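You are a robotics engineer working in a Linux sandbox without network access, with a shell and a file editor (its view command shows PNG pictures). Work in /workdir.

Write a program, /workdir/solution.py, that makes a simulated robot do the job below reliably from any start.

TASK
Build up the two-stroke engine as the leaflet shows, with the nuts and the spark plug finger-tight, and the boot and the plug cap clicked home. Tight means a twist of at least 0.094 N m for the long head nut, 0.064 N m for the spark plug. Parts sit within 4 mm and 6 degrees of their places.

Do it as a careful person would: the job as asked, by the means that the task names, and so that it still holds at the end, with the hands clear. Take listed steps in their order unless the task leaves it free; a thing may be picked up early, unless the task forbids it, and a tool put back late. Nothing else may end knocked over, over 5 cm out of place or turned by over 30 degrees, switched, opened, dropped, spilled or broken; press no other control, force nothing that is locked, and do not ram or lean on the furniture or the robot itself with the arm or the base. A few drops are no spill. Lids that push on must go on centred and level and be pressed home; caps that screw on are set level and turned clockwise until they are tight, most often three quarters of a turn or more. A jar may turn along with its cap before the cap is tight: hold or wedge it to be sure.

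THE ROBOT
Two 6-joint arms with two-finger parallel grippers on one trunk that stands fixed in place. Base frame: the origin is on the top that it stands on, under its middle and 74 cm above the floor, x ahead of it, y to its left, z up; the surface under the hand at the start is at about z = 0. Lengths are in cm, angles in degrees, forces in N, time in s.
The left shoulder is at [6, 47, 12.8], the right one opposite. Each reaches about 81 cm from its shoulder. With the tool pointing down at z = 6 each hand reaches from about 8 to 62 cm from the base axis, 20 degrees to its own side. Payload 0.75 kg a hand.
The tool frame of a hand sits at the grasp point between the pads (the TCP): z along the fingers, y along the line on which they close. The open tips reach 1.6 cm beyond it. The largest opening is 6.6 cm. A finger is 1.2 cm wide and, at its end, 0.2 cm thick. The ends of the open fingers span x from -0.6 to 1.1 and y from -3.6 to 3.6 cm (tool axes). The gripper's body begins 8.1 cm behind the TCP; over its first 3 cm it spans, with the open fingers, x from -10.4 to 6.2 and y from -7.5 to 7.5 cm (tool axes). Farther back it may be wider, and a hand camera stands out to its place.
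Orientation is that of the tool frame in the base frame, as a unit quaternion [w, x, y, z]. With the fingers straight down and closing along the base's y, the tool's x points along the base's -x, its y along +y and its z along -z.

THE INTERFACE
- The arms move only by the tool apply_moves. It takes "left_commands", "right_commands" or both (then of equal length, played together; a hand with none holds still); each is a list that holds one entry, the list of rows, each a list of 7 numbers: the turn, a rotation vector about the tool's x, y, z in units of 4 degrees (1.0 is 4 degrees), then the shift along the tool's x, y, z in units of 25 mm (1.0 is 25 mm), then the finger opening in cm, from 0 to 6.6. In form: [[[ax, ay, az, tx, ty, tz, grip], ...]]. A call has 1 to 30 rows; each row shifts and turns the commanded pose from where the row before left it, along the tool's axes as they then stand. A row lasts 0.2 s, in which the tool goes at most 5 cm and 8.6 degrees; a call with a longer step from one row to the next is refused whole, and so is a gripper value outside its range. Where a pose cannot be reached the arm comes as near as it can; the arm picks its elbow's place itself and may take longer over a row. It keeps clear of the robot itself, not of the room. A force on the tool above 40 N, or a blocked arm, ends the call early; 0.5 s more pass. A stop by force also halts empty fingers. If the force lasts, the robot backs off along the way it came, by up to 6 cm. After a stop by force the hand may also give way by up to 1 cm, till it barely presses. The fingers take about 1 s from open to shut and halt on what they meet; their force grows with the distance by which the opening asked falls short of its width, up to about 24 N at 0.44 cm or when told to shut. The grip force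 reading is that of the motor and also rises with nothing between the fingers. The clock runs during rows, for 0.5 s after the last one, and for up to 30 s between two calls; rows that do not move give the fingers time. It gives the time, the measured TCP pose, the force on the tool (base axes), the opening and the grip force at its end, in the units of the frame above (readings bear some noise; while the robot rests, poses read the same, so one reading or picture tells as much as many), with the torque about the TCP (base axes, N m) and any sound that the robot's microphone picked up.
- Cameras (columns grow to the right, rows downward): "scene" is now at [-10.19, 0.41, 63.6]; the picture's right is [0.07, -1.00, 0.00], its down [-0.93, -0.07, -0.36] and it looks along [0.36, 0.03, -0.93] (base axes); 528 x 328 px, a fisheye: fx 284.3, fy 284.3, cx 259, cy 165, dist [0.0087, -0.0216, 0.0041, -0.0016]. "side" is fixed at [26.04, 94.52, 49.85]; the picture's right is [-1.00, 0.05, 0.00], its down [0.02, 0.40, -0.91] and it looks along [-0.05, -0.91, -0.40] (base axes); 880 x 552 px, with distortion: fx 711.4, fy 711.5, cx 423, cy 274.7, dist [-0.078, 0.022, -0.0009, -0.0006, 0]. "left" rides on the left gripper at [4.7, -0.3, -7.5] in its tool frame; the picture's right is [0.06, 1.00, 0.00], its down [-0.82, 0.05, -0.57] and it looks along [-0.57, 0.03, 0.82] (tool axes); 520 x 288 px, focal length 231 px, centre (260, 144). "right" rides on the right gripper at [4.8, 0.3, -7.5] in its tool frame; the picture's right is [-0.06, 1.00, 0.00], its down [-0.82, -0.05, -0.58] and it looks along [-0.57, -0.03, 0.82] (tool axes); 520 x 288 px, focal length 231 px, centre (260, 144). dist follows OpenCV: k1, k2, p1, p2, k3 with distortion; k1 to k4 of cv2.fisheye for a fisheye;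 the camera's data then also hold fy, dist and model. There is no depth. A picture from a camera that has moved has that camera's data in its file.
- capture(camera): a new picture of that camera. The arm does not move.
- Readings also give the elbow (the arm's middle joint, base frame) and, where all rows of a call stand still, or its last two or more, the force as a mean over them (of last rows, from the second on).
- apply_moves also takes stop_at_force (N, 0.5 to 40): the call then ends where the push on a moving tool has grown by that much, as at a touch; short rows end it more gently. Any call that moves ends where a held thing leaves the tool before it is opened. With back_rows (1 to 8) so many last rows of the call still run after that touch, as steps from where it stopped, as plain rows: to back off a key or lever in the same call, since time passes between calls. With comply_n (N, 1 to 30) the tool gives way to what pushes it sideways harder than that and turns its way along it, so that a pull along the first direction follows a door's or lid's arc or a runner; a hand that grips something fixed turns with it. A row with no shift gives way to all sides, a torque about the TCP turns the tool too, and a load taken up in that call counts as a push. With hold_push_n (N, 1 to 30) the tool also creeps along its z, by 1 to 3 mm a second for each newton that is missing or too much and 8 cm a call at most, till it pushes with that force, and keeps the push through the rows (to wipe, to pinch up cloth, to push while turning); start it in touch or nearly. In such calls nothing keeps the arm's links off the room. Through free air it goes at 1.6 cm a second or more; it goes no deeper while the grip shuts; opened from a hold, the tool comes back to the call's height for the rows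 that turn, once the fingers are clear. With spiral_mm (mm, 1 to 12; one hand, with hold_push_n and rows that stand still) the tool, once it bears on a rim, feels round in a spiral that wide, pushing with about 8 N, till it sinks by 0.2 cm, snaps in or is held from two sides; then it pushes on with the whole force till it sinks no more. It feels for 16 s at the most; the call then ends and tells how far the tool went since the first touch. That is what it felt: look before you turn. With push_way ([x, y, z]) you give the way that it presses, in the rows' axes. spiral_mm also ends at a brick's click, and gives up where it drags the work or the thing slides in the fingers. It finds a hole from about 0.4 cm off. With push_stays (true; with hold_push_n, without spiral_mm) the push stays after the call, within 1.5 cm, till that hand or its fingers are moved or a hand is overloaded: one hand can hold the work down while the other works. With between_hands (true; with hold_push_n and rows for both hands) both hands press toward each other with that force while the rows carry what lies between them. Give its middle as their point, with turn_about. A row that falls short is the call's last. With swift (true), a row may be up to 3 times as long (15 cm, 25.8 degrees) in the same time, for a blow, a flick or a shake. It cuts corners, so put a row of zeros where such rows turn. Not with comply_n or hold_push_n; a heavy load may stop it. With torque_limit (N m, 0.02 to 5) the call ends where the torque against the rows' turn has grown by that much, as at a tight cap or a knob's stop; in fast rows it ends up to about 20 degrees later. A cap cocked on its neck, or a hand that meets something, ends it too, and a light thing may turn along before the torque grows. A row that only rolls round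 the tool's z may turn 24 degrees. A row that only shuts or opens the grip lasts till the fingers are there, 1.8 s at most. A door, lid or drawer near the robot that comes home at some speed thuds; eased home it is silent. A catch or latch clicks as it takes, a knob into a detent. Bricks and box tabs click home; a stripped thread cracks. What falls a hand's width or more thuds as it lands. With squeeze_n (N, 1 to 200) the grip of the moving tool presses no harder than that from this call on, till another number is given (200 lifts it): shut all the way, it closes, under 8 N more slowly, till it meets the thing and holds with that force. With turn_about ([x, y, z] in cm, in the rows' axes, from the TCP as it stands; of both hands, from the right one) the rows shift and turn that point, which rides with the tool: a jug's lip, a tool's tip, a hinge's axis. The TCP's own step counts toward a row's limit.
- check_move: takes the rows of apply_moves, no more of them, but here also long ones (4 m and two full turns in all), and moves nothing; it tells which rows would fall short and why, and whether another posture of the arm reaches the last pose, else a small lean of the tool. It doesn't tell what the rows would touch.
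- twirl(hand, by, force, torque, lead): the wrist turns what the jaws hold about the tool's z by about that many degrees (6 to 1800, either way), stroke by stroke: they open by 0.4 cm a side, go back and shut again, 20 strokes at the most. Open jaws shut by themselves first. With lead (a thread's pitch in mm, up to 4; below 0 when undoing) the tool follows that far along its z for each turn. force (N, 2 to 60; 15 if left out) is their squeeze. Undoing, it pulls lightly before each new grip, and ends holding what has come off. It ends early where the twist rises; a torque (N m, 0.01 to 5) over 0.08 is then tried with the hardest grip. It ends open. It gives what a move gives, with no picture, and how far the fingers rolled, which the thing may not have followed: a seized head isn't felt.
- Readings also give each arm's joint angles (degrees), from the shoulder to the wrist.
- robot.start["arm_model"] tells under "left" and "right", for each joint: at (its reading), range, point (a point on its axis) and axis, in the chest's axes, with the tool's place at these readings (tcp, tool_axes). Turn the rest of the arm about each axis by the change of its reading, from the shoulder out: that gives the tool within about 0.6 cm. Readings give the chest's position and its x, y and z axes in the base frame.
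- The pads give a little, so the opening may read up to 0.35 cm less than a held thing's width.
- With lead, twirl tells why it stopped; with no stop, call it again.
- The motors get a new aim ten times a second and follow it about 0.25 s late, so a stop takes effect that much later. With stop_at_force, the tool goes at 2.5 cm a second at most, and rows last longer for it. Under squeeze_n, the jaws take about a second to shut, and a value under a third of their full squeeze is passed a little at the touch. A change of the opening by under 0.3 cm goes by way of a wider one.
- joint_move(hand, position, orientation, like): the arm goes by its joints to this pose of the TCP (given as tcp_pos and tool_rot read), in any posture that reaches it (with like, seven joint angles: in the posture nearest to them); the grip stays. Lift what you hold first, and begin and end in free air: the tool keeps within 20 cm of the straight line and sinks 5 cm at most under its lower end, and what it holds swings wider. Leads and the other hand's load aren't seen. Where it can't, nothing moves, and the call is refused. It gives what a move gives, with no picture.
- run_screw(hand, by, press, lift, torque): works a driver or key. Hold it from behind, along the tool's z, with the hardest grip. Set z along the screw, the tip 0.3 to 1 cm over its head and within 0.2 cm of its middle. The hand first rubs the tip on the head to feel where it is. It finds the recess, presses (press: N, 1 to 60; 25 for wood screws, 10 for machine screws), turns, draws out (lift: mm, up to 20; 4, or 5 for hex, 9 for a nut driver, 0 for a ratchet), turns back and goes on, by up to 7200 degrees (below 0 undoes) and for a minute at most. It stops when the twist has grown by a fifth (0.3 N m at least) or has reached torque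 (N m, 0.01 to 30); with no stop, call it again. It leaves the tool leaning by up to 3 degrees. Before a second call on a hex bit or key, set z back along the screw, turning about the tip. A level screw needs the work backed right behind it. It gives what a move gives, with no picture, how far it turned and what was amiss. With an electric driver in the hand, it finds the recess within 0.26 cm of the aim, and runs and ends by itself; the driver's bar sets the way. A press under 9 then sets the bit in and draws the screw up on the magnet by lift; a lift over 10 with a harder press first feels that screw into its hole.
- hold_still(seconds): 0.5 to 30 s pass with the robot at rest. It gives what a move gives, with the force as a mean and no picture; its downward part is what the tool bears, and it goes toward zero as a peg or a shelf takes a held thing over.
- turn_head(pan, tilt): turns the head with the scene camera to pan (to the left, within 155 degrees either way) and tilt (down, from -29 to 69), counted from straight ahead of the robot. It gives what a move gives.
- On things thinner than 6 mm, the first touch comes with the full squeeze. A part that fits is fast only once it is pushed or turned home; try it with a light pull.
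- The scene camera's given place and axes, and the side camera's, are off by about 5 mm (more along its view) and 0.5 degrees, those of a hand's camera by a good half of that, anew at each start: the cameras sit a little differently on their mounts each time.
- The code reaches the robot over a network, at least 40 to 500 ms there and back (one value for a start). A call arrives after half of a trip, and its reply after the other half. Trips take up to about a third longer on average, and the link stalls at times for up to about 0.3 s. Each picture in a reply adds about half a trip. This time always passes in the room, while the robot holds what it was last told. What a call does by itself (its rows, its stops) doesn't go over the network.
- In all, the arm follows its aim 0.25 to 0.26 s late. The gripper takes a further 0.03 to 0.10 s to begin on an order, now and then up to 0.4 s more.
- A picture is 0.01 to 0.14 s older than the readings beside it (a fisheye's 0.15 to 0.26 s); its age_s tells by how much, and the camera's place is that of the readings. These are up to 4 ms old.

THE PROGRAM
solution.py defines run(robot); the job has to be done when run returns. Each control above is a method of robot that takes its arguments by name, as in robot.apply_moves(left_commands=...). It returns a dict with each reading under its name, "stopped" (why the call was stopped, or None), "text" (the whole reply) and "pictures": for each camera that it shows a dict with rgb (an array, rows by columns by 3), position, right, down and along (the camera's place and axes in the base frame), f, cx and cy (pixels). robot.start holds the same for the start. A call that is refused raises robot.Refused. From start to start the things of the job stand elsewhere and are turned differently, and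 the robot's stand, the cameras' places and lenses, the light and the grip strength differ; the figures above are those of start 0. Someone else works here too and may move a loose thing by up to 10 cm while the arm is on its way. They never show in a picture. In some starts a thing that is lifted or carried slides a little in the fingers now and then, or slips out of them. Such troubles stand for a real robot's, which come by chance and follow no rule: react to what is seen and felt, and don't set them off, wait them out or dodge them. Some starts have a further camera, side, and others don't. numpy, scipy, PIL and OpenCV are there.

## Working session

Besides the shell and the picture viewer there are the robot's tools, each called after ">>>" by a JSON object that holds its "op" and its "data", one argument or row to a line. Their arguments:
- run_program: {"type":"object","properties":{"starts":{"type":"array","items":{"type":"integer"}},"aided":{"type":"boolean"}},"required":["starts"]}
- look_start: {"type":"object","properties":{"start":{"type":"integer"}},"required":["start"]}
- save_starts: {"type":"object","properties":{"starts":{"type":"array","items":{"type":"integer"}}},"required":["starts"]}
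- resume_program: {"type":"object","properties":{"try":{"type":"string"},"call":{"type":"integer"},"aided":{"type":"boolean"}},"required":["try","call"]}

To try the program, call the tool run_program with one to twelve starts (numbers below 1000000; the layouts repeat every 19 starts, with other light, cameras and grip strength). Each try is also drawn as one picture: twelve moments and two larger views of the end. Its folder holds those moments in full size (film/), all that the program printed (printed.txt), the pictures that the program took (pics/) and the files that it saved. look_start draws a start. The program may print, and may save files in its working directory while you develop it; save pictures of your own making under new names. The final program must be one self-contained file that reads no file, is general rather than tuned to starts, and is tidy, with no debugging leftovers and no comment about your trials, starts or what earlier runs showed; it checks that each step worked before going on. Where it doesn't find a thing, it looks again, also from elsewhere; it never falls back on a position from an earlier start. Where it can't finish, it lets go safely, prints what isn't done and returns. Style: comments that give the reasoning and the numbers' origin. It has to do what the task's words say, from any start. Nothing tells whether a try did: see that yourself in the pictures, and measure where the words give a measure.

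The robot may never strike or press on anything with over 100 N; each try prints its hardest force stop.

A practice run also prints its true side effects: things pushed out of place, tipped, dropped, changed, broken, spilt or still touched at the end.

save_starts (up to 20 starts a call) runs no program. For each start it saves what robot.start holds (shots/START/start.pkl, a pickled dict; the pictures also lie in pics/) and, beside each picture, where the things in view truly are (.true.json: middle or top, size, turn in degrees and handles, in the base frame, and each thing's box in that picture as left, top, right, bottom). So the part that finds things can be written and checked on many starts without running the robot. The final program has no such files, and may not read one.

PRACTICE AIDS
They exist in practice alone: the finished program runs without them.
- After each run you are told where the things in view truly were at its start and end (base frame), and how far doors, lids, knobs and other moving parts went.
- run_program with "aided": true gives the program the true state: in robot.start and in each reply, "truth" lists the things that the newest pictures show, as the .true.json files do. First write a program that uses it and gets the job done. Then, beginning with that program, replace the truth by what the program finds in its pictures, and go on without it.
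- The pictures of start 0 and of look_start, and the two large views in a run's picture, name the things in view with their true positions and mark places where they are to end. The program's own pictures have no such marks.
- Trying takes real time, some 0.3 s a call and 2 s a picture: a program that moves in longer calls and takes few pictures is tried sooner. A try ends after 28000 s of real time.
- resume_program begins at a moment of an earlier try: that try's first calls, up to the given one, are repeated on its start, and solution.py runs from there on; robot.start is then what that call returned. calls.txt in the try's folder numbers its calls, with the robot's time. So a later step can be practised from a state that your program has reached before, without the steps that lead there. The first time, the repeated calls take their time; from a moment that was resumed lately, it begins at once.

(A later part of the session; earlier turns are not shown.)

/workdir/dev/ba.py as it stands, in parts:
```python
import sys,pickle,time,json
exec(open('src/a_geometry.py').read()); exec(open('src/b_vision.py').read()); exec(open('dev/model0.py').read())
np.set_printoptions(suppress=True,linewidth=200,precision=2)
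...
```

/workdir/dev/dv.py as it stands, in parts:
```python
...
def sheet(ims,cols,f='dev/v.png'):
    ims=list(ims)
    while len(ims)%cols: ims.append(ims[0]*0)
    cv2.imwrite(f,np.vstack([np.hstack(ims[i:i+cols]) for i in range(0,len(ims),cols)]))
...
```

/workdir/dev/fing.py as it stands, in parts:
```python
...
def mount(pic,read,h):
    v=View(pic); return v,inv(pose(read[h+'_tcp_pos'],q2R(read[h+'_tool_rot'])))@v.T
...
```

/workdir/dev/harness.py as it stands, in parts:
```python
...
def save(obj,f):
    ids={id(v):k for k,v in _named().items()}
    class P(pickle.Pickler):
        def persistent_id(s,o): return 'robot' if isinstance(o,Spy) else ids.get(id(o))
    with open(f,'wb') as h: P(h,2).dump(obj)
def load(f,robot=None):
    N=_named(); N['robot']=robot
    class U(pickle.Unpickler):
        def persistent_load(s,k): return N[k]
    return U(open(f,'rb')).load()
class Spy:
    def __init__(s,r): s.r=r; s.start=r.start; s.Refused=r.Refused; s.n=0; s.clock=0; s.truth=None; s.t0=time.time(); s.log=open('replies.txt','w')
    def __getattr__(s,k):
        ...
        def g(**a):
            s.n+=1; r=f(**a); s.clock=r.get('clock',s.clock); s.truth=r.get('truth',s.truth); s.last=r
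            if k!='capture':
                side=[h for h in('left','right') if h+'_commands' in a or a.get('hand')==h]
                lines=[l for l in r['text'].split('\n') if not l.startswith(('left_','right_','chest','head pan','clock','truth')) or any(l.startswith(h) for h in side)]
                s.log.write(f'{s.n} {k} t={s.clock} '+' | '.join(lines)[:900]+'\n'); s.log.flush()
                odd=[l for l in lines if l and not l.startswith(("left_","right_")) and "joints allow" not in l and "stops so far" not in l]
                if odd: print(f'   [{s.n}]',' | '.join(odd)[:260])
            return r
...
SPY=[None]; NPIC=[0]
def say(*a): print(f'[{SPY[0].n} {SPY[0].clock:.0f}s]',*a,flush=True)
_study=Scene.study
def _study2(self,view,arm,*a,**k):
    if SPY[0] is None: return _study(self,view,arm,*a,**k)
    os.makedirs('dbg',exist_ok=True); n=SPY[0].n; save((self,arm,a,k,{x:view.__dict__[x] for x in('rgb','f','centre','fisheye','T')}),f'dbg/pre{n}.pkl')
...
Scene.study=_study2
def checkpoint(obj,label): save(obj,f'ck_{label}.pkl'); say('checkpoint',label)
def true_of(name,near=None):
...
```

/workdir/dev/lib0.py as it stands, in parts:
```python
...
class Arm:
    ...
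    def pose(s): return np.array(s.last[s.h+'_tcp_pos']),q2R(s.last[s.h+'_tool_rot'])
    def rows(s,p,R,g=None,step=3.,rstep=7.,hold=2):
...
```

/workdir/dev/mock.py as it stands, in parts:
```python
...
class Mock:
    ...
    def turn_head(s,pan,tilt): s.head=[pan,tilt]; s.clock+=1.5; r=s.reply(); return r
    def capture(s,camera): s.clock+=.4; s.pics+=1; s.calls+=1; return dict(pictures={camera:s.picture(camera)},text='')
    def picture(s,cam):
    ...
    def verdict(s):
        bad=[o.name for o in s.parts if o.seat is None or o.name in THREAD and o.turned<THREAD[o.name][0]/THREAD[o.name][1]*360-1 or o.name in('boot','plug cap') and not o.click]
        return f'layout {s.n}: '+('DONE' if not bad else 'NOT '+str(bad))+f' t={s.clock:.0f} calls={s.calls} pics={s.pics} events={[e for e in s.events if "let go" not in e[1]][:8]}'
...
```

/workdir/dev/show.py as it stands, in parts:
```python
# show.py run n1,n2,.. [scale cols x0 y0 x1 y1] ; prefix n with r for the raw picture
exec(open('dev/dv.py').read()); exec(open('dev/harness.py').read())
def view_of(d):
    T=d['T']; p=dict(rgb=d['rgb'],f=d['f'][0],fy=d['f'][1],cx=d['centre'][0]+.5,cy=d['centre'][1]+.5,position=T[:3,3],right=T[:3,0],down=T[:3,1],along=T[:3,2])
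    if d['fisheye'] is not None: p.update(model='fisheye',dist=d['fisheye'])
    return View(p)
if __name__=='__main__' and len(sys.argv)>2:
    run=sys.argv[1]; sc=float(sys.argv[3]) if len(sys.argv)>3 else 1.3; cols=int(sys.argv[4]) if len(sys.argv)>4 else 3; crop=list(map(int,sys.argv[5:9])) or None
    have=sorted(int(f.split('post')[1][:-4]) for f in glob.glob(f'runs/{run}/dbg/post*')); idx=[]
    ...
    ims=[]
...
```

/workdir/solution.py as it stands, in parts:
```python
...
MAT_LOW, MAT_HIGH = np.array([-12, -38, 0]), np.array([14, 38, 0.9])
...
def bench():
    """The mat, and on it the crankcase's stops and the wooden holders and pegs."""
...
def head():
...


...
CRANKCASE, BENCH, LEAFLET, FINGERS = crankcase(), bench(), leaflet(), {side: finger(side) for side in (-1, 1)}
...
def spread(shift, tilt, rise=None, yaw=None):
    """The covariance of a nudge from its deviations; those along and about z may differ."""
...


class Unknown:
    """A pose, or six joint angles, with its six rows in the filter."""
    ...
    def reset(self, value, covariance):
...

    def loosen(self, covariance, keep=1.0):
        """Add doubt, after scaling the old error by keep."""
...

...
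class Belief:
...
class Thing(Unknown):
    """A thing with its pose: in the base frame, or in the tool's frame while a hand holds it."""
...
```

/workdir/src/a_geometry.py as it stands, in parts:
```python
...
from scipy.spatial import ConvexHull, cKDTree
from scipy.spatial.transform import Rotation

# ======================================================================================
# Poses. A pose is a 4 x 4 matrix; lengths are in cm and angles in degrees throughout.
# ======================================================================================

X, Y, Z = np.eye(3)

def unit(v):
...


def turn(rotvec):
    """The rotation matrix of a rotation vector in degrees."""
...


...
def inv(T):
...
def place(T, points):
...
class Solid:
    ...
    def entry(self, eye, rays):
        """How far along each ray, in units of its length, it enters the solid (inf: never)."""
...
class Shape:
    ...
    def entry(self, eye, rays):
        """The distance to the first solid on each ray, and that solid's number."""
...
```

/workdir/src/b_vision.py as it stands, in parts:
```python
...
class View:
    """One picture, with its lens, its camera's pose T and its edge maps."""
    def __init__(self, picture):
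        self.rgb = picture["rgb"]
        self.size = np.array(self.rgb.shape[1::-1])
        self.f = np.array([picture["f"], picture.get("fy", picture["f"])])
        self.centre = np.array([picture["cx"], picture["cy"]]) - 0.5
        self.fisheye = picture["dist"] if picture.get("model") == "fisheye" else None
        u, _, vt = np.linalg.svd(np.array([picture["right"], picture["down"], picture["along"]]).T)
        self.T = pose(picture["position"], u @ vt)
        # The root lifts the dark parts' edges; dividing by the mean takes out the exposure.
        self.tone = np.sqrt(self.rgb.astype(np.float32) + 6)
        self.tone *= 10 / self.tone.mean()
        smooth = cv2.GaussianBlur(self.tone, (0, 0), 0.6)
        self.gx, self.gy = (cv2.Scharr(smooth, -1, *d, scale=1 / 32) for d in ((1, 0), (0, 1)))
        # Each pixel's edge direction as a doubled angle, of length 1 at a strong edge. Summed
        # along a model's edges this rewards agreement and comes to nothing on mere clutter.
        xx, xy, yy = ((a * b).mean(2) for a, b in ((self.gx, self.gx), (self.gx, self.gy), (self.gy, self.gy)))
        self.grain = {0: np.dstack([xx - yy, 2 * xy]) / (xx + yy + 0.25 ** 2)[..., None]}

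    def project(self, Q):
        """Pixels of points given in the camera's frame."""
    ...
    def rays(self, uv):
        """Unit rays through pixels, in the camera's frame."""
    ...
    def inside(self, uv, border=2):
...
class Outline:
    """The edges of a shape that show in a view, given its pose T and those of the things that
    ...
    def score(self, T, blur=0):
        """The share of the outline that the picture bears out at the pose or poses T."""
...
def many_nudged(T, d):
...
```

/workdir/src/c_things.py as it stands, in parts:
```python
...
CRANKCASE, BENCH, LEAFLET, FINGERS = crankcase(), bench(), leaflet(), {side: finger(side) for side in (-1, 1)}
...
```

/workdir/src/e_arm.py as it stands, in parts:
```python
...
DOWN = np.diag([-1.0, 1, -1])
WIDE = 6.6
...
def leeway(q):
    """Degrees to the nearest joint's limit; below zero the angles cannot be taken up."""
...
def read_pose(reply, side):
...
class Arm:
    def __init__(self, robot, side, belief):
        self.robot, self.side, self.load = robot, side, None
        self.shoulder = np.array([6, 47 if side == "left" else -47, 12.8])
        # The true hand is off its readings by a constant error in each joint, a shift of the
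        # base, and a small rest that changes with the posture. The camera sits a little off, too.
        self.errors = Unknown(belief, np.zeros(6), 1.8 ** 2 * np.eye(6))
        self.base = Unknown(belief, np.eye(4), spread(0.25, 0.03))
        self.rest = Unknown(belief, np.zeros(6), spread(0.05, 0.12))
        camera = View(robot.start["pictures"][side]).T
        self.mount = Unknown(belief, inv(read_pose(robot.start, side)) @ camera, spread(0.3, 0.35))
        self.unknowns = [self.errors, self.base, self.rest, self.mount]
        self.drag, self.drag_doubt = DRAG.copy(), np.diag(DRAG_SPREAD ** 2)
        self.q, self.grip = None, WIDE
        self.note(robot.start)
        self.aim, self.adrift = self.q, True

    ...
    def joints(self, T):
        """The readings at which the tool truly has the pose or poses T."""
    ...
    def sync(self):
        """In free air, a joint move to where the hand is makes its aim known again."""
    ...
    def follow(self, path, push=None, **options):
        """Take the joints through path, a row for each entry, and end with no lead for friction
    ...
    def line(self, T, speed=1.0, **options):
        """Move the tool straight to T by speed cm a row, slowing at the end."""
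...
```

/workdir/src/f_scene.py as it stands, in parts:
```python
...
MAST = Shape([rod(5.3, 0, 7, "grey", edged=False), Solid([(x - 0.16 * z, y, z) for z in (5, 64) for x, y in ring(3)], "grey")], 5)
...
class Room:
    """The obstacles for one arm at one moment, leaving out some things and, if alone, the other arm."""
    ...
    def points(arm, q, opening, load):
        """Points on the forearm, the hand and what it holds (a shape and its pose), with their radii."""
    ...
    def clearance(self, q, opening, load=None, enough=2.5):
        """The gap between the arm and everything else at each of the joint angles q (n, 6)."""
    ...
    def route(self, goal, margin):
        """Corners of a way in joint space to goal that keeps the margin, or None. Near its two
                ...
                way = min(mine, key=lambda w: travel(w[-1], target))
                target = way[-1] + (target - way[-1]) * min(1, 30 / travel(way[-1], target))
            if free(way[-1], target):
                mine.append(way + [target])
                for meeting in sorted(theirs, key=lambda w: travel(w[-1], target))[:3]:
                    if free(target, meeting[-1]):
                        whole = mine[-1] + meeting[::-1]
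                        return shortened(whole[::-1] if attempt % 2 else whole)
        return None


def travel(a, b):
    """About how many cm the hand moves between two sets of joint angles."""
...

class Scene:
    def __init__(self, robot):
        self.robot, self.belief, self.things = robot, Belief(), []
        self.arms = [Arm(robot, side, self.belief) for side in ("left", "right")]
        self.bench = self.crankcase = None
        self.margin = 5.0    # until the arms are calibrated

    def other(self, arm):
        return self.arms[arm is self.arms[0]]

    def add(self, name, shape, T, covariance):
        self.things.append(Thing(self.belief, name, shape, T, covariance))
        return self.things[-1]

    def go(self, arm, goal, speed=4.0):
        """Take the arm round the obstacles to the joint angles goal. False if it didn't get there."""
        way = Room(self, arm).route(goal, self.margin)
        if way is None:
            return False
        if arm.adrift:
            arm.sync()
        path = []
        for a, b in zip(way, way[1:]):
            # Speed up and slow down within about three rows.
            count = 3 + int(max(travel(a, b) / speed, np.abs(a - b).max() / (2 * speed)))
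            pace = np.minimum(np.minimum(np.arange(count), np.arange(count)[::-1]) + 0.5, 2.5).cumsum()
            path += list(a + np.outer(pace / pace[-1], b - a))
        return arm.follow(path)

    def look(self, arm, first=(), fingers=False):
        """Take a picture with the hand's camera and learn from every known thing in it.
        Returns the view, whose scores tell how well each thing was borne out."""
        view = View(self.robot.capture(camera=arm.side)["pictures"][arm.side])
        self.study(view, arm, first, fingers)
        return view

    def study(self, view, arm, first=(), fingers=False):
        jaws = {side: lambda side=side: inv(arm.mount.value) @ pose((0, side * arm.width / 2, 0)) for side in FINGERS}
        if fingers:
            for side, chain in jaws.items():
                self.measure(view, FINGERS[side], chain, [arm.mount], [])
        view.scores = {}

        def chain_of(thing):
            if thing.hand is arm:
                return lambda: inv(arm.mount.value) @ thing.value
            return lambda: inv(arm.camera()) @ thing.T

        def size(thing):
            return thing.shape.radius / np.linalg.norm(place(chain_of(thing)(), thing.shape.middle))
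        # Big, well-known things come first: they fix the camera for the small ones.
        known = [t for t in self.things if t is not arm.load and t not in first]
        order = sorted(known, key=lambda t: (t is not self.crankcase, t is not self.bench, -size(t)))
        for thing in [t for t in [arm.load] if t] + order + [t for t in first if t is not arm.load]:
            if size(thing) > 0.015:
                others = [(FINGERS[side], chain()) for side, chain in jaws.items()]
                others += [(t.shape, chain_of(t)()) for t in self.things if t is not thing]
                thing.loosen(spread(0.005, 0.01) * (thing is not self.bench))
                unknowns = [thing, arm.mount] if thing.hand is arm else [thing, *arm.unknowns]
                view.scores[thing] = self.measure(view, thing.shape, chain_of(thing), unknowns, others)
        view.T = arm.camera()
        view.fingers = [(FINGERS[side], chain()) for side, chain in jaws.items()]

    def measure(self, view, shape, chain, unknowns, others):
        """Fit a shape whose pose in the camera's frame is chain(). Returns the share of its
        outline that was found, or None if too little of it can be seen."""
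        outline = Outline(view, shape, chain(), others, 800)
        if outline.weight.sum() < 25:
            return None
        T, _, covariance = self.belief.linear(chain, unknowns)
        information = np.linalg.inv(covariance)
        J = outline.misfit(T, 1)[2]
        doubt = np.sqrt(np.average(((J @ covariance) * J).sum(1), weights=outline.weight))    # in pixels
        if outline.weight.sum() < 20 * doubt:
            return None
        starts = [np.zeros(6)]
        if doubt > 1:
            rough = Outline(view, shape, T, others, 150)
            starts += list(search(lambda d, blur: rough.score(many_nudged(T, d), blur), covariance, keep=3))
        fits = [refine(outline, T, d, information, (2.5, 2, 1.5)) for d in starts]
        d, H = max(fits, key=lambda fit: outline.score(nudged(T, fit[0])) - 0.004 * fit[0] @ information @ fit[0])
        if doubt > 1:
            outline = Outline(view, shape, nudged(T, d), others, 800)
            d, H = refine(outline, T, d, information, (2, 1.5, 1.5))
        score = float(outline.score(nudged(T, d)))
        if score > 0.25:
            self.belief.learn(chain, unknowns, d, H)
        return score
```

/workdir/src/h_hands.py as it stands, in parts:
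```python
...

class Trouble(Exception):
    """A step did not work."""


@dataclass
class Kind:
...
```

View /workdir/dev/v.png

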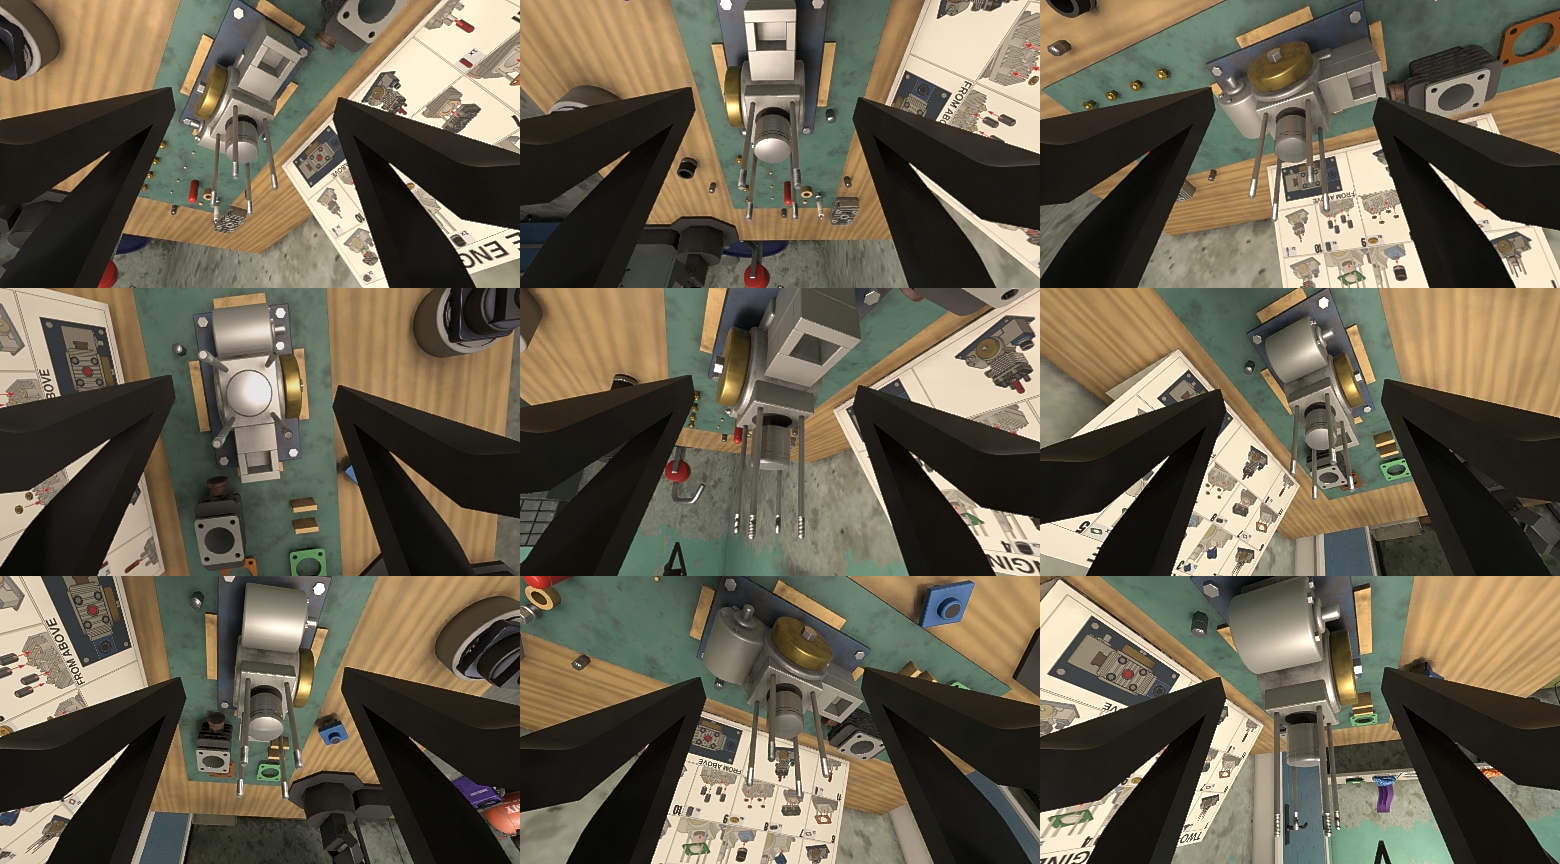

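```bash
cd /workdir; cat > dev/t2.py <<'EOF'
exec(open('dev/dv.py').read()); exec(open('dev/harness.py').read()); sys.argv=['']; exec(open('dev/show.py').read())
ims=[]
for run,n in (('009_start5',8),('009_start8',276),('009_start8',297),('009_start5',None)):
    fs=sorted(glob.glob(f'runs/{run}/dbg/pre*.pkl'),key=lambda f:int(f.split('pre')[1][:-4])); f=[x for x in fs if n is None or int(x.split('pre')[1][:-4])>=n][0 if n else 15]
    S,arm,a,k,d=load(f); v=view_of(d); uv=np.stack(np.meshgrid(np.arange(520),np.arange(288)),-1).reshape(-1,2); r=v.rays(uv); m=np.zeros(len(uv),bool)
    for side in (-1,1):
        B=inv(inv(arm.mount.value)@pose((0,side*arm.width/2,0))); m|=FINGERS[side].entry(B[:3,3],r@B[:3,:3].T)[0]<99
    im=(255*(v.rgb[:,:,::-1]/255.)**.55).astype(np.uint8); c,_=cv2.findContours(m.reshape(288,520).astype(np.uint8),cv2.RETR_LIST,cv2.CHAIN_APPROX_NONE); cv2.drawContours(im,c,-1,(0,0,255),1); ims.append(im)
sheet(ims,2)
EOF
python dev/t2.py
```

```text
(no output)
```

View /workdir/dev/v.png

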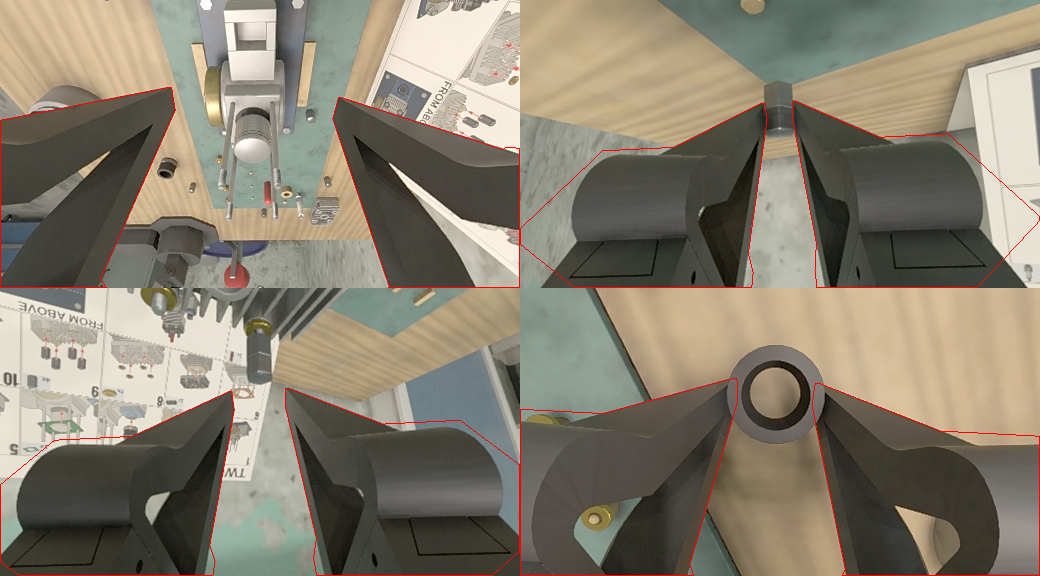

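```bash
cd /workdir; python - <<'EOF'
s=open('src/f_scene.py').read()
i=s.index("class Scene:")
s=s[:i]+'''class Scene:
    def __init__(self, robot):
        self.robot, self.belief, self.things = robot, Belief(), []
        self.arms = [Arm(robot, side, self.belief) for side in ("left", "right")]
        self.head = Unknown(self.belief, np.eye(4), spread(0.6, 0.5))    # the scene camera
        self.bench = self.crankcase = None
        self.margin = 5.0    # until the arms are calibrated

    def other(self, arm):
        return self.arms[arm is self.arms[0]]

    def add(self, name, shape, T, covariance):
        self.things.append(Thing(self.belief, name, shape, T, covariance))
        return self.things[-1]

    def floor(self, points):
        """The height of the mat or the table under the points."""
        p = place(inv(self.bench.T), points)[..., :2]
        return self.bench.T[2, 3] + MAT_HIGH[2] * ((p > MAT_LOW[:2]) & (p < MAT_HIGH[:2])).all(-1)

    def go(self, arm, goal, speed=4.5):
        """Take the arm round the obstacles to the joint angles goal."""
        if arm is not self.arms[0] or True:
            pass
        way = Room(self, arm).route(goal, self.margin) if leeway(goal) > -2 else None
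        if way is None:
            raise Trouble(f"the {arm.side} arm finds no way")
        if arm.adrift:
            arm.sync()
        path = []
        for a, b in zip(way, way[1:]):
            # Speed up and slow down within about three rows.
            count = 3 + int(max(travel(a, b) / speed, np.abs(a - b).max() / (4 * speed)))
            pace = np.minimum(np.minimum(np.arange(count), np.arange(count)[::-1]) + 0.5, 2.5).cumsum()
            path += list(a + np.outer(pace / pace[-1], b - a))
        arm.follow(path, swift=True)

    def park(self, arm):
        if travel(arm.q, arm.joints(arm.parking)) > 3:
            self.go(arm, arm.joints(arm.parking))

    def overview(self):
        """A picture from the head, whose camera is off by about 5 mm and half a degree."""
        view = View(self.robot.capture(camera="scene")["pictures"]["scene"])
        self.head.reset(view.T, spread(0.6, 0.5))
        return view

    def look(self, arm, first=(), fingers=False):
        """Take a picture with the hand's camera and learn from the known things in it.
        Returns the view, whose scores tell how well each thing was borne out."""
        view = View(self.robot.capture(camera=arm.side)["pictures"][arm.side])
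        self.study(view, arm, first, fingers)
        return view

    def study(self, view, arm, first=(), fingers=False):
        """Fit the held part, the biggest things in the view, and those named. arm None: the head."""
        camera, errors = (arm.camera, arm.unknowns) if arm else (lambda: self.head.value, [self.head])
        held = [arm.load] if arm and arm.load else []

        def jaw(side):
            return inv(arm.mount.value) @ pose((0, side * arm.width / 2, 0))

        def seen(thing):
            return inv(arm.mount.value) @ thing.value if thing in held else inv(camera()) @ thing.T

        def size(thing):
            middle = place(seen(thing), thing.shape.middle)
            return thing.shape.radius / np.linalg.norm(middle) * view.inside(view.project(middle), -60)

        def hiding(thing):
            return ([(FINGERS[side], jaw(side)) for side in FINGERS if arm]
                    + [(t.shape, seen(t)) for t in self.things if t is not thing])
        for side in FINGERS if fingers else ():
            self.measure(view, FINGERS[side], lambda: jaw(side), [arm.mount], [])
        # Big, well-known things come first: they fix the camera for the small ones.
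        rest = sorted((t for t in self.things if t not in (self.crankcase, self.bench, *held, *first)), key=size)
        landmarks = [self.crankcase, self.bench] + [t for t in rest[::-1][:4] if size(t) > 0.03]
        for thing in dict.fromkeys([*held, *landmarks, *first]):
            thing.loosen(spread(0.005, 0.01) * (thing is not self.bench))
            unknowns = [thing, arm.mount] if thing in held else [thing, *errors]
            view.scores[thing] = self.measure(view, thing.shape, lambda: seen(thing), unknowns, hiding(thing))
        view.T = camera()
        view.on_bench = inv(self.bench.T) @ view.T
        view.fingers = [(FINGERS[side], jaw(side)) for side in FINGERS if arm]

'''.replace('''        if arm is not self.arms[0] or True:
            pass
''','')+s[s.index("    def measure(self"):]
s=s.replace("            return None\n        T, _, covariance","            return 0.0\n        T, _, covariance").replace("            return None\n        starts","            return 0.0\n        starts").replace("outline that was found, or None if too little of it can be seen.","outline that was found; 0 if too little of it can be seen.")
open('src/f_scene.py','w').write(s)
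s=open('src/b_vision.py').read()
s=s.replace('''        self.T = pose(picture["position"], u @ vt)
''','''        self.T = pose(picture["position"], u @ vt)
        self.on_bench, self.fingers, self.scores = None, [], {}    # filled in when it is studied
''')
open('src/b_vision.py','w').write(s)
s=open('src/e_arm.py').read()
s=s.replace('''        # The true hand is off''','''        self.parking = pose((24, self.shoulder[1], 31), DOWN)    # above everything, out of the other's way
        # The true hand is off''')
s=s.replace('''        camera = View(robot.start["pictures"][side]).T
        self.mount = Unknown(belief, inv(read_pose(robot.start, side)) @ camera, spread(0.3, 0.35))''','''        self.lens = View(robot.start["pictures"][side])
        self.mount = Unknown(belief, inv(read_pose(robot.start, side)) @ self.lens.T, spread(0.3, 0.35))''')
open('src/e_arm.py','w').write(s)
s=open('src/h_hands.py').read()
s=s.replace('''class Trouble(Exception):
    """A step did not work."""


''','')
open('src/h_hands.py','w').write(s)
s=open('src/a_geometry.py').read()
s=s.replace('''from scipy.spatial.transform import Rotation
''','''from scipy.spatial.transform import Rotation


class Trouble(Exception):
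    """A step did not work."""

''')
open('src/a_geometry.py','w').write(s)
EOF
cat > src/g_finding.py <<'EOF'


# ======================================================================================
# Finding the engine, calibrating the arms on it, and looking over the table.
# ======================================================================================

def slid_to_fit(view, shape, T, span, step):
    """The pose that the view bears out best when T slides by up to span (x, y) and turns a little."""
    outline = Outline(view, shape, inv(view.T) @ T, limit=150)
    shifts = itertools.product(*(np.arange(-s, s + step / 2, step) for s in span), np.arange(-12, 13, 2))
    poses = many_nudged(T, np.array([(x, y, 0, 0, 0, yaw) for x, y, yaw in shifts]))
    scores = [outline.score(inv(view.T) @ some, 2) for some in np.array_split(poses, 20)]
    return poses[np.argmax(np.concatenate(scores))]


def find_engine(scene):
    """Find the mat with the crankcase on it, and the leaflet, in a picture from the head."""
    for pan, tilt in ((0, 58), (15, 50), (-15, 66)):
        scene.robot.turn_head(pan=pan, tilt=tilt)
        view, scene.things = scene.overview(), []
        T = slid_to_fit(view, BENCH, pose((28, 0, 0)), (18, 15), 1.0)
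        scene.bench = scene.add("bench", BENCH, T, spread(1, 0.01, 0.01, 1.5))
        scene.measure(view, BENCH, lambda: inv(scene.head.value) @ scene.bench.T, [scene.bench, scene.head], [])
        view.T = scene.head.value
        scene.crankcase = scene.add("crankcase", CRANKCASE, scene.bench.T, spread(0.5, 0.05, 0.02, 0.5))
        T = slid_to_fit(view, LEAFLET, scene.bench.T @ pose((22, 0, 0)), (8, 16), 1.0)
        leaflet = scene.add("leaflet", LEAFLET, T, spread(1, 0.1, 0.05, 2))
        scene.study(view, None, [leaflet])
        if min(view.scores[t] for t in scene.things) > 0.3:
            return view
    raise Trouble("the engine is not to be seen")


def viewpoint(target, heading, tilt, distance):
    """The tool's pose for a look at target. The line of sight is 26 degrees off the fingers,
    which puts the target just between their tips."""
    R = turn(heading * Z) @ turn(-tilt * Y) @ DOWN
    return pose(target - R @ (turn(-26 * Y) @ Z * distance + (4.75, 0, -7.5)), R)


def calibrate(scene, arm):
    """Look at the crankcase from postures that differ in every joint, which tells their errors apart."""
    target, views = place(scene.bench.T, 8 * Z), []
    heading = np.degrees(np.arctan2(*(target - arm.shoulder)[1::-1]))
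    arm.grip = WIDE
    for aside, tilt, distance in ((0, 10, 34), (35, 10, 30), (-35, 10, 30), (10, 35, 26), (-140, -25, 28),
                                  (0, 25, 34), (70, 0, 32), (-70, 0, 32)):
        q = arm.joints(viewpoint(target, heading + np.sign(heading) * aside, tilt, distance))
        if len(views) < 5 and leeway(q) > 0 and Room(scene, arm).clearance(q[None], WIDE)[0] > 2:
            scene.go(arm, q)
            view = scene.look(arm, fingers=True)
            views += [view] * (view.scores[scene.crankcase] > 0.25)
    if len(views) < 3:
        raise Trouble(f"the {arm.side} hand's camera does not make out the crankcase")
    return views


def table_points(scene, spacing):
    """Points just over the mat and the table, as far as the hands reach, that nothing known covers."""
    p = np.stack(np.meshgrid(np.arange(-4, 62, spacing), np.arange(-56, 56, spacing), [0.0], indexing="ij"), -1).reshape(-1, 3)
    p[:, 2] = scene.floor(p) + 0.5
    free = np.linalg.norm(p[:, :2], axis=1) > 5.5
    for arm in scene.arms:
        free &= np.linalg.norm((p - arm.shoulder)[:, :2], axis=1) > 9
    for thing in scene.things:
        if thing.shape in (CRANKCASE, LEAFLET):
            local = place(inv(thing.T), p)[:, :2]
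            free &= ~((local > thing.shape.low[:2] + 0.5) & (local < thing.shape.high[:2] - 0.5)).all(1)
    return p, free


def sight_lines(scene, lens, camera, fingers, points, within):
    """The directions to those of the points that a camera has in plain view; zero for the others."""
    Q = place(inv(camera), points)
    clear = (Q[:, 2] > 1) & lens.inside(lens.project(Q), 12) & (np.linalg.norm(Q, axis=1) < within)
    tall = [(t.shape, inv(camera) @ t.T) for t in scene.things if t.built_in or t.shape in (CRANKCASE, LEAFLET)]
    for shape, T in fingers + tall + [(MAST, inv(camera))] * bool(fingers):
        back = inv(T)
        clear[clear] = shape.entry(back[:3, 3], Q[clear] @ back[:3, :3].T)[0] > 0.99
    lines = unit(points - camera[:3, 3])
    return lines * (clear & (lines[:, 2] < -0.55))[:, None]


def survey(scene, points, views=(), sides=3, distance=33, most=8, arms=None):
    """Take the pictures that add most, till the points have been seen from that many sides."""
    views, rng, taken = list(views), np.random.default_rng(len(scene.belief.unknowns) + len(views)), []
    seen = [sight_lines(scene, v, scene.bench.T @ v.on_bench, v.fingers, points, 1.5 * distance) for v in views]

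    def new_side(lines, earlier):
        return lines.any(1) & np.all([(lines * other).sum(1) < 0.94 for other in earlier] or True, axis=0)
    count = np.sum([new_side(lines, seen[:i]) for i, lines in enumerate(seen)] or [np.zeros(len(points))], axis=0)
    options = []
    for arm in arms or scene.arms:
        jaws = [(FINGERS[side], inv(arm.mount.value) @ pose((0, side * WIDE / 2, 0))) for side in FINGERS]
        tools = np.array([viewpoint(p, rng.uniform(0, 360), rng.uniform(-45, 20), distance)
                          for p in points[rng.integers(len(points), size=300)]])
        q, room = arm.joints(tools), Room(scene, arm, alone=True)
        options += [(arm, q[i], sight_lines(scene, arm.lens, tools[i] @ arm.mount.value, jaws, points, 1.5 * distance))
                    for i in np.nonzero(leeway(q) > 3)[0][:70] if room.clearance(q[i][None], WIDE, enough=3)[0] >= 2.5]
    while options and len(taken) < most:
        gains = np.array([new_side(lines, seen) @ (0.6 ** count * (count < sides)) for _, _, lines in options])
        efforts = np.array([80 + travel(arm.q, q) + travel(scene.other(arm).q, scene.other(arm).joints(scene.other(arm).parking))
                            for arm, q, _ in options])
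        best = np.argmax(gains / efforts)
        if gains[best] < 0.025 * len(points):
            break
        arm, q, lines = options.pop(best)
        scene.park(scene.other(arm))
        arm.grip = WIDE
        scene.go(arm, q)
        taken.append(scene.look(arm))
        count = count + new_side(lines, seen)
        seen.append(lines)
    return views + taken
EOF
python - <<'EOF'
s=open('/workdir/dev/harness.py').read()
old=s[s.index("_study=Scene.study"):s.index("def checkpoint")]
new='''def _vstate(v): return {k:x for k,x in v.__dict__.items() if k in('rgb','f','centre','fisheye','T','on_bench','fingers','scores')}
def _vset(v,d):
    T=d['T']; p=dict(rgb=d['rgb'],f=d['f'][0],fy=d['f'][1],cx=d['centre'][0]+.5,cy=d['centre'][1]+.5,position=T[:3,3],right=T[:3,0],down=T[:3,1],along=T[:3,2])
    if d['fisheye'] is not None: p.update(model='fisheye',dist=d['fisheye'])
    v.__init__(p); v.__dict__.update(d)
View.__getstate__=_vstate; View.__setstate__=_vset
_study=Scene.study
def _study2(self,view,arm,*a,**k):
    if SPY[0] is None: return _study(self,view,arm,*a,**k)
    os.makedirs('dbg',exist_ok=True); n=SPY[0].n; lens=[x.lens for x in self.arms]
    for x in self.arms: x.lens=None
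    save((self,arm,a,k,view),f'dbg/pre{n}.pkl')
    for x,l in zip(self.arms,lens): x.lens=l
    _study(self,view,arm,*a,**k)
    C=inv(view.T); save(dict(items=[(t.shape,C@t.T) for t in self.things]+view.fingers,scores={t.name:s for t,s in view.scores.items() if s},truth=SPY[0].truth),f'dbg/post{n}.pkl')
Scene.study=_study2
'''
s=s.replace(old,new).replace("flush=True)","flush=True)")
s=s.replace("def say(*a): print(f'[{SPY[0].n} {SPY[0].clock:.0f}s]',*a,flush=True)","def say(*a):\n    if SPY[0]: LOG.write(' '.join([f'[{SPY[0].n} {SPY[0].clock:.0f}s]',*map(str,a)]).replace('  ',' ').replace('  ',' ')+'\\n'); LOG.flush()\n    else: print(*a)")
s=s.replace("s.log=open('replies.txt','w')","s.log=open('replies.txt','w'); globals()['LOG']=open('log.txt','w')").replace("if odd: print(f'   [{s.n}]',' | '.join(odd)[:260])","if odd: say('   ',' | '.join(odd)[:260])")
open('/workdir/dev/harness.py','w').write(s)
s=open('/workdir/dev/show.py').read()
s=s.replace("def view_of(d):\n","def view_of(d):\n    if isinstance(d,View): return d\n"); open('/workdir/dev/show.py','w').write(s)
EOF
cat > dev/x4.py <<'EOF'
def run(robot):
    robot=SPY[0]=Spy(robot); S=Scene(robot)
    for arm in S.arms:
        arm.sync(); arm.line(arm.parking,4)
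    views=[find_engine(S)]; say('engine',S.bench.T[:3,3],S.things[2].T[:3,3],list(views[0].scores.values()))
    for arm in S.arms:
        views+=calibrate(S,arm); say(arm.errors.value,[round(v.scores[S.crankcase],2) for v in views]); S.park(arm)
    S.margin=1.5; p,free=table_points(S,3.0)
    views=survey(S,p[free],views); say('survey',len(views)); checkpoint((S,views),'survey')
EOF
cat > dev/m.py <<'EOF'
# m.py layouts [seed] : run solution.py on the mock
import os,json,sys,traceback
os.environ['OMP_NUM_THREADS']=os.environ['OPENBLAS_NUM_THREADS']='1'
exec(compile(open('/workdir/solution.py').read(),'/workdir/solution.py','exec')); exec(compile(open('/workdir/dev/mock.py').read(),'mock','exec')); cv2.setNumThreads(1)
class Par: pass
for n in map(int,sys.argv[1].split(',')):
    os.system(f'rm -rf /workdir/runs/m_{n}'); os.makedirs(f'/workdir/runs/m_{n}'); os.chdir(f'/workdir/runs/m_{n}'); t0=time.time(); M=Mock(n,int(sys.argv[2]) if len(sys.argv)>2 else 0)
    if len(sys.argv)>3: exec(sys.argv[3])
    try: run(M)
    except Exception: traceback.print_exc()
    print(M.verdict(),f'real={time.time()-t0:.0f}',flush=True)
EOF
dev/mk.sh dev/x4.py; python dev/m.py 0,13 2>&1 | cut -c1-200; cat runs/m_0/log.txt runs/m_13/log.txt
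```

```text
1288 solution.py
layout 0: NOT ['washer', 'washer', 'washer', 'washer', 'green gasket', 'barrel', 'copper gasket', 'head', 'reed block', 'nut', 'nut', 'nut', 'nut', 'spark plug', 'plug cap', 'boot'] t=109 calls=48 pic
layout 13: NOT ['washer', 'washer', 'washer', 'washer', 'green gasket', 'barrel', 'copper gasket', 'head', 'reed block', 'nut', 'nut', 'nut', 'nut', 'spark plug', 'plug cap', 'boot'] t=106 calls=48 pi
[6 10s] engine [19.18 1.37 -0. ] [39.38 -2.33 0.02] [0.5695270130895872, 0.7225462099407659, 0.8004648557986964]
[16 33s] [ 1.37 1.26 -0.86 -1.64 -0.87 -0.03] [0.57, 0.6, 0.57, 0.65, 0.55, 0.56]
[27 62s] [-0.62 0.26 -1.27 -0.24 -0.23 0.74] [0.57, 0.6, 0.57, 0.65, 0.55, 0.56, 0.62, 0.63, 0.65, 0.66, 0.53]
[47 108s] survey 19
[47 108s] checkpoint survey
[6 12s] engine [33.78 7.82 -0. ] [54.12 7.75 0.02] [0.5284804333234432, 0.7322119087557744, 0.7494894452152692]
[16 35s] [ 2.21 -0.08 -0.56 0.75 0.57 -0.5 ] [0.53, 0.59, 0.55, 0.68, 0.55, 0.54]
[27 60s] [-1.7 0.5 1.38 0.26 -0.58 -0.9 ] [0.53, 0.59, 0.55, 0.68, 0.55, 0.54, 0.66, 0.65, 0.68, 0.66, 0.63]
[47 106s] survey 19
[47 106s] checkpoint survey
```

```bash
cd /workdir
free -m | head -2
```

```text
               total        used        free      shared  buff/cache   available
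Mem:            3987         290        3630          13         286        3697
```

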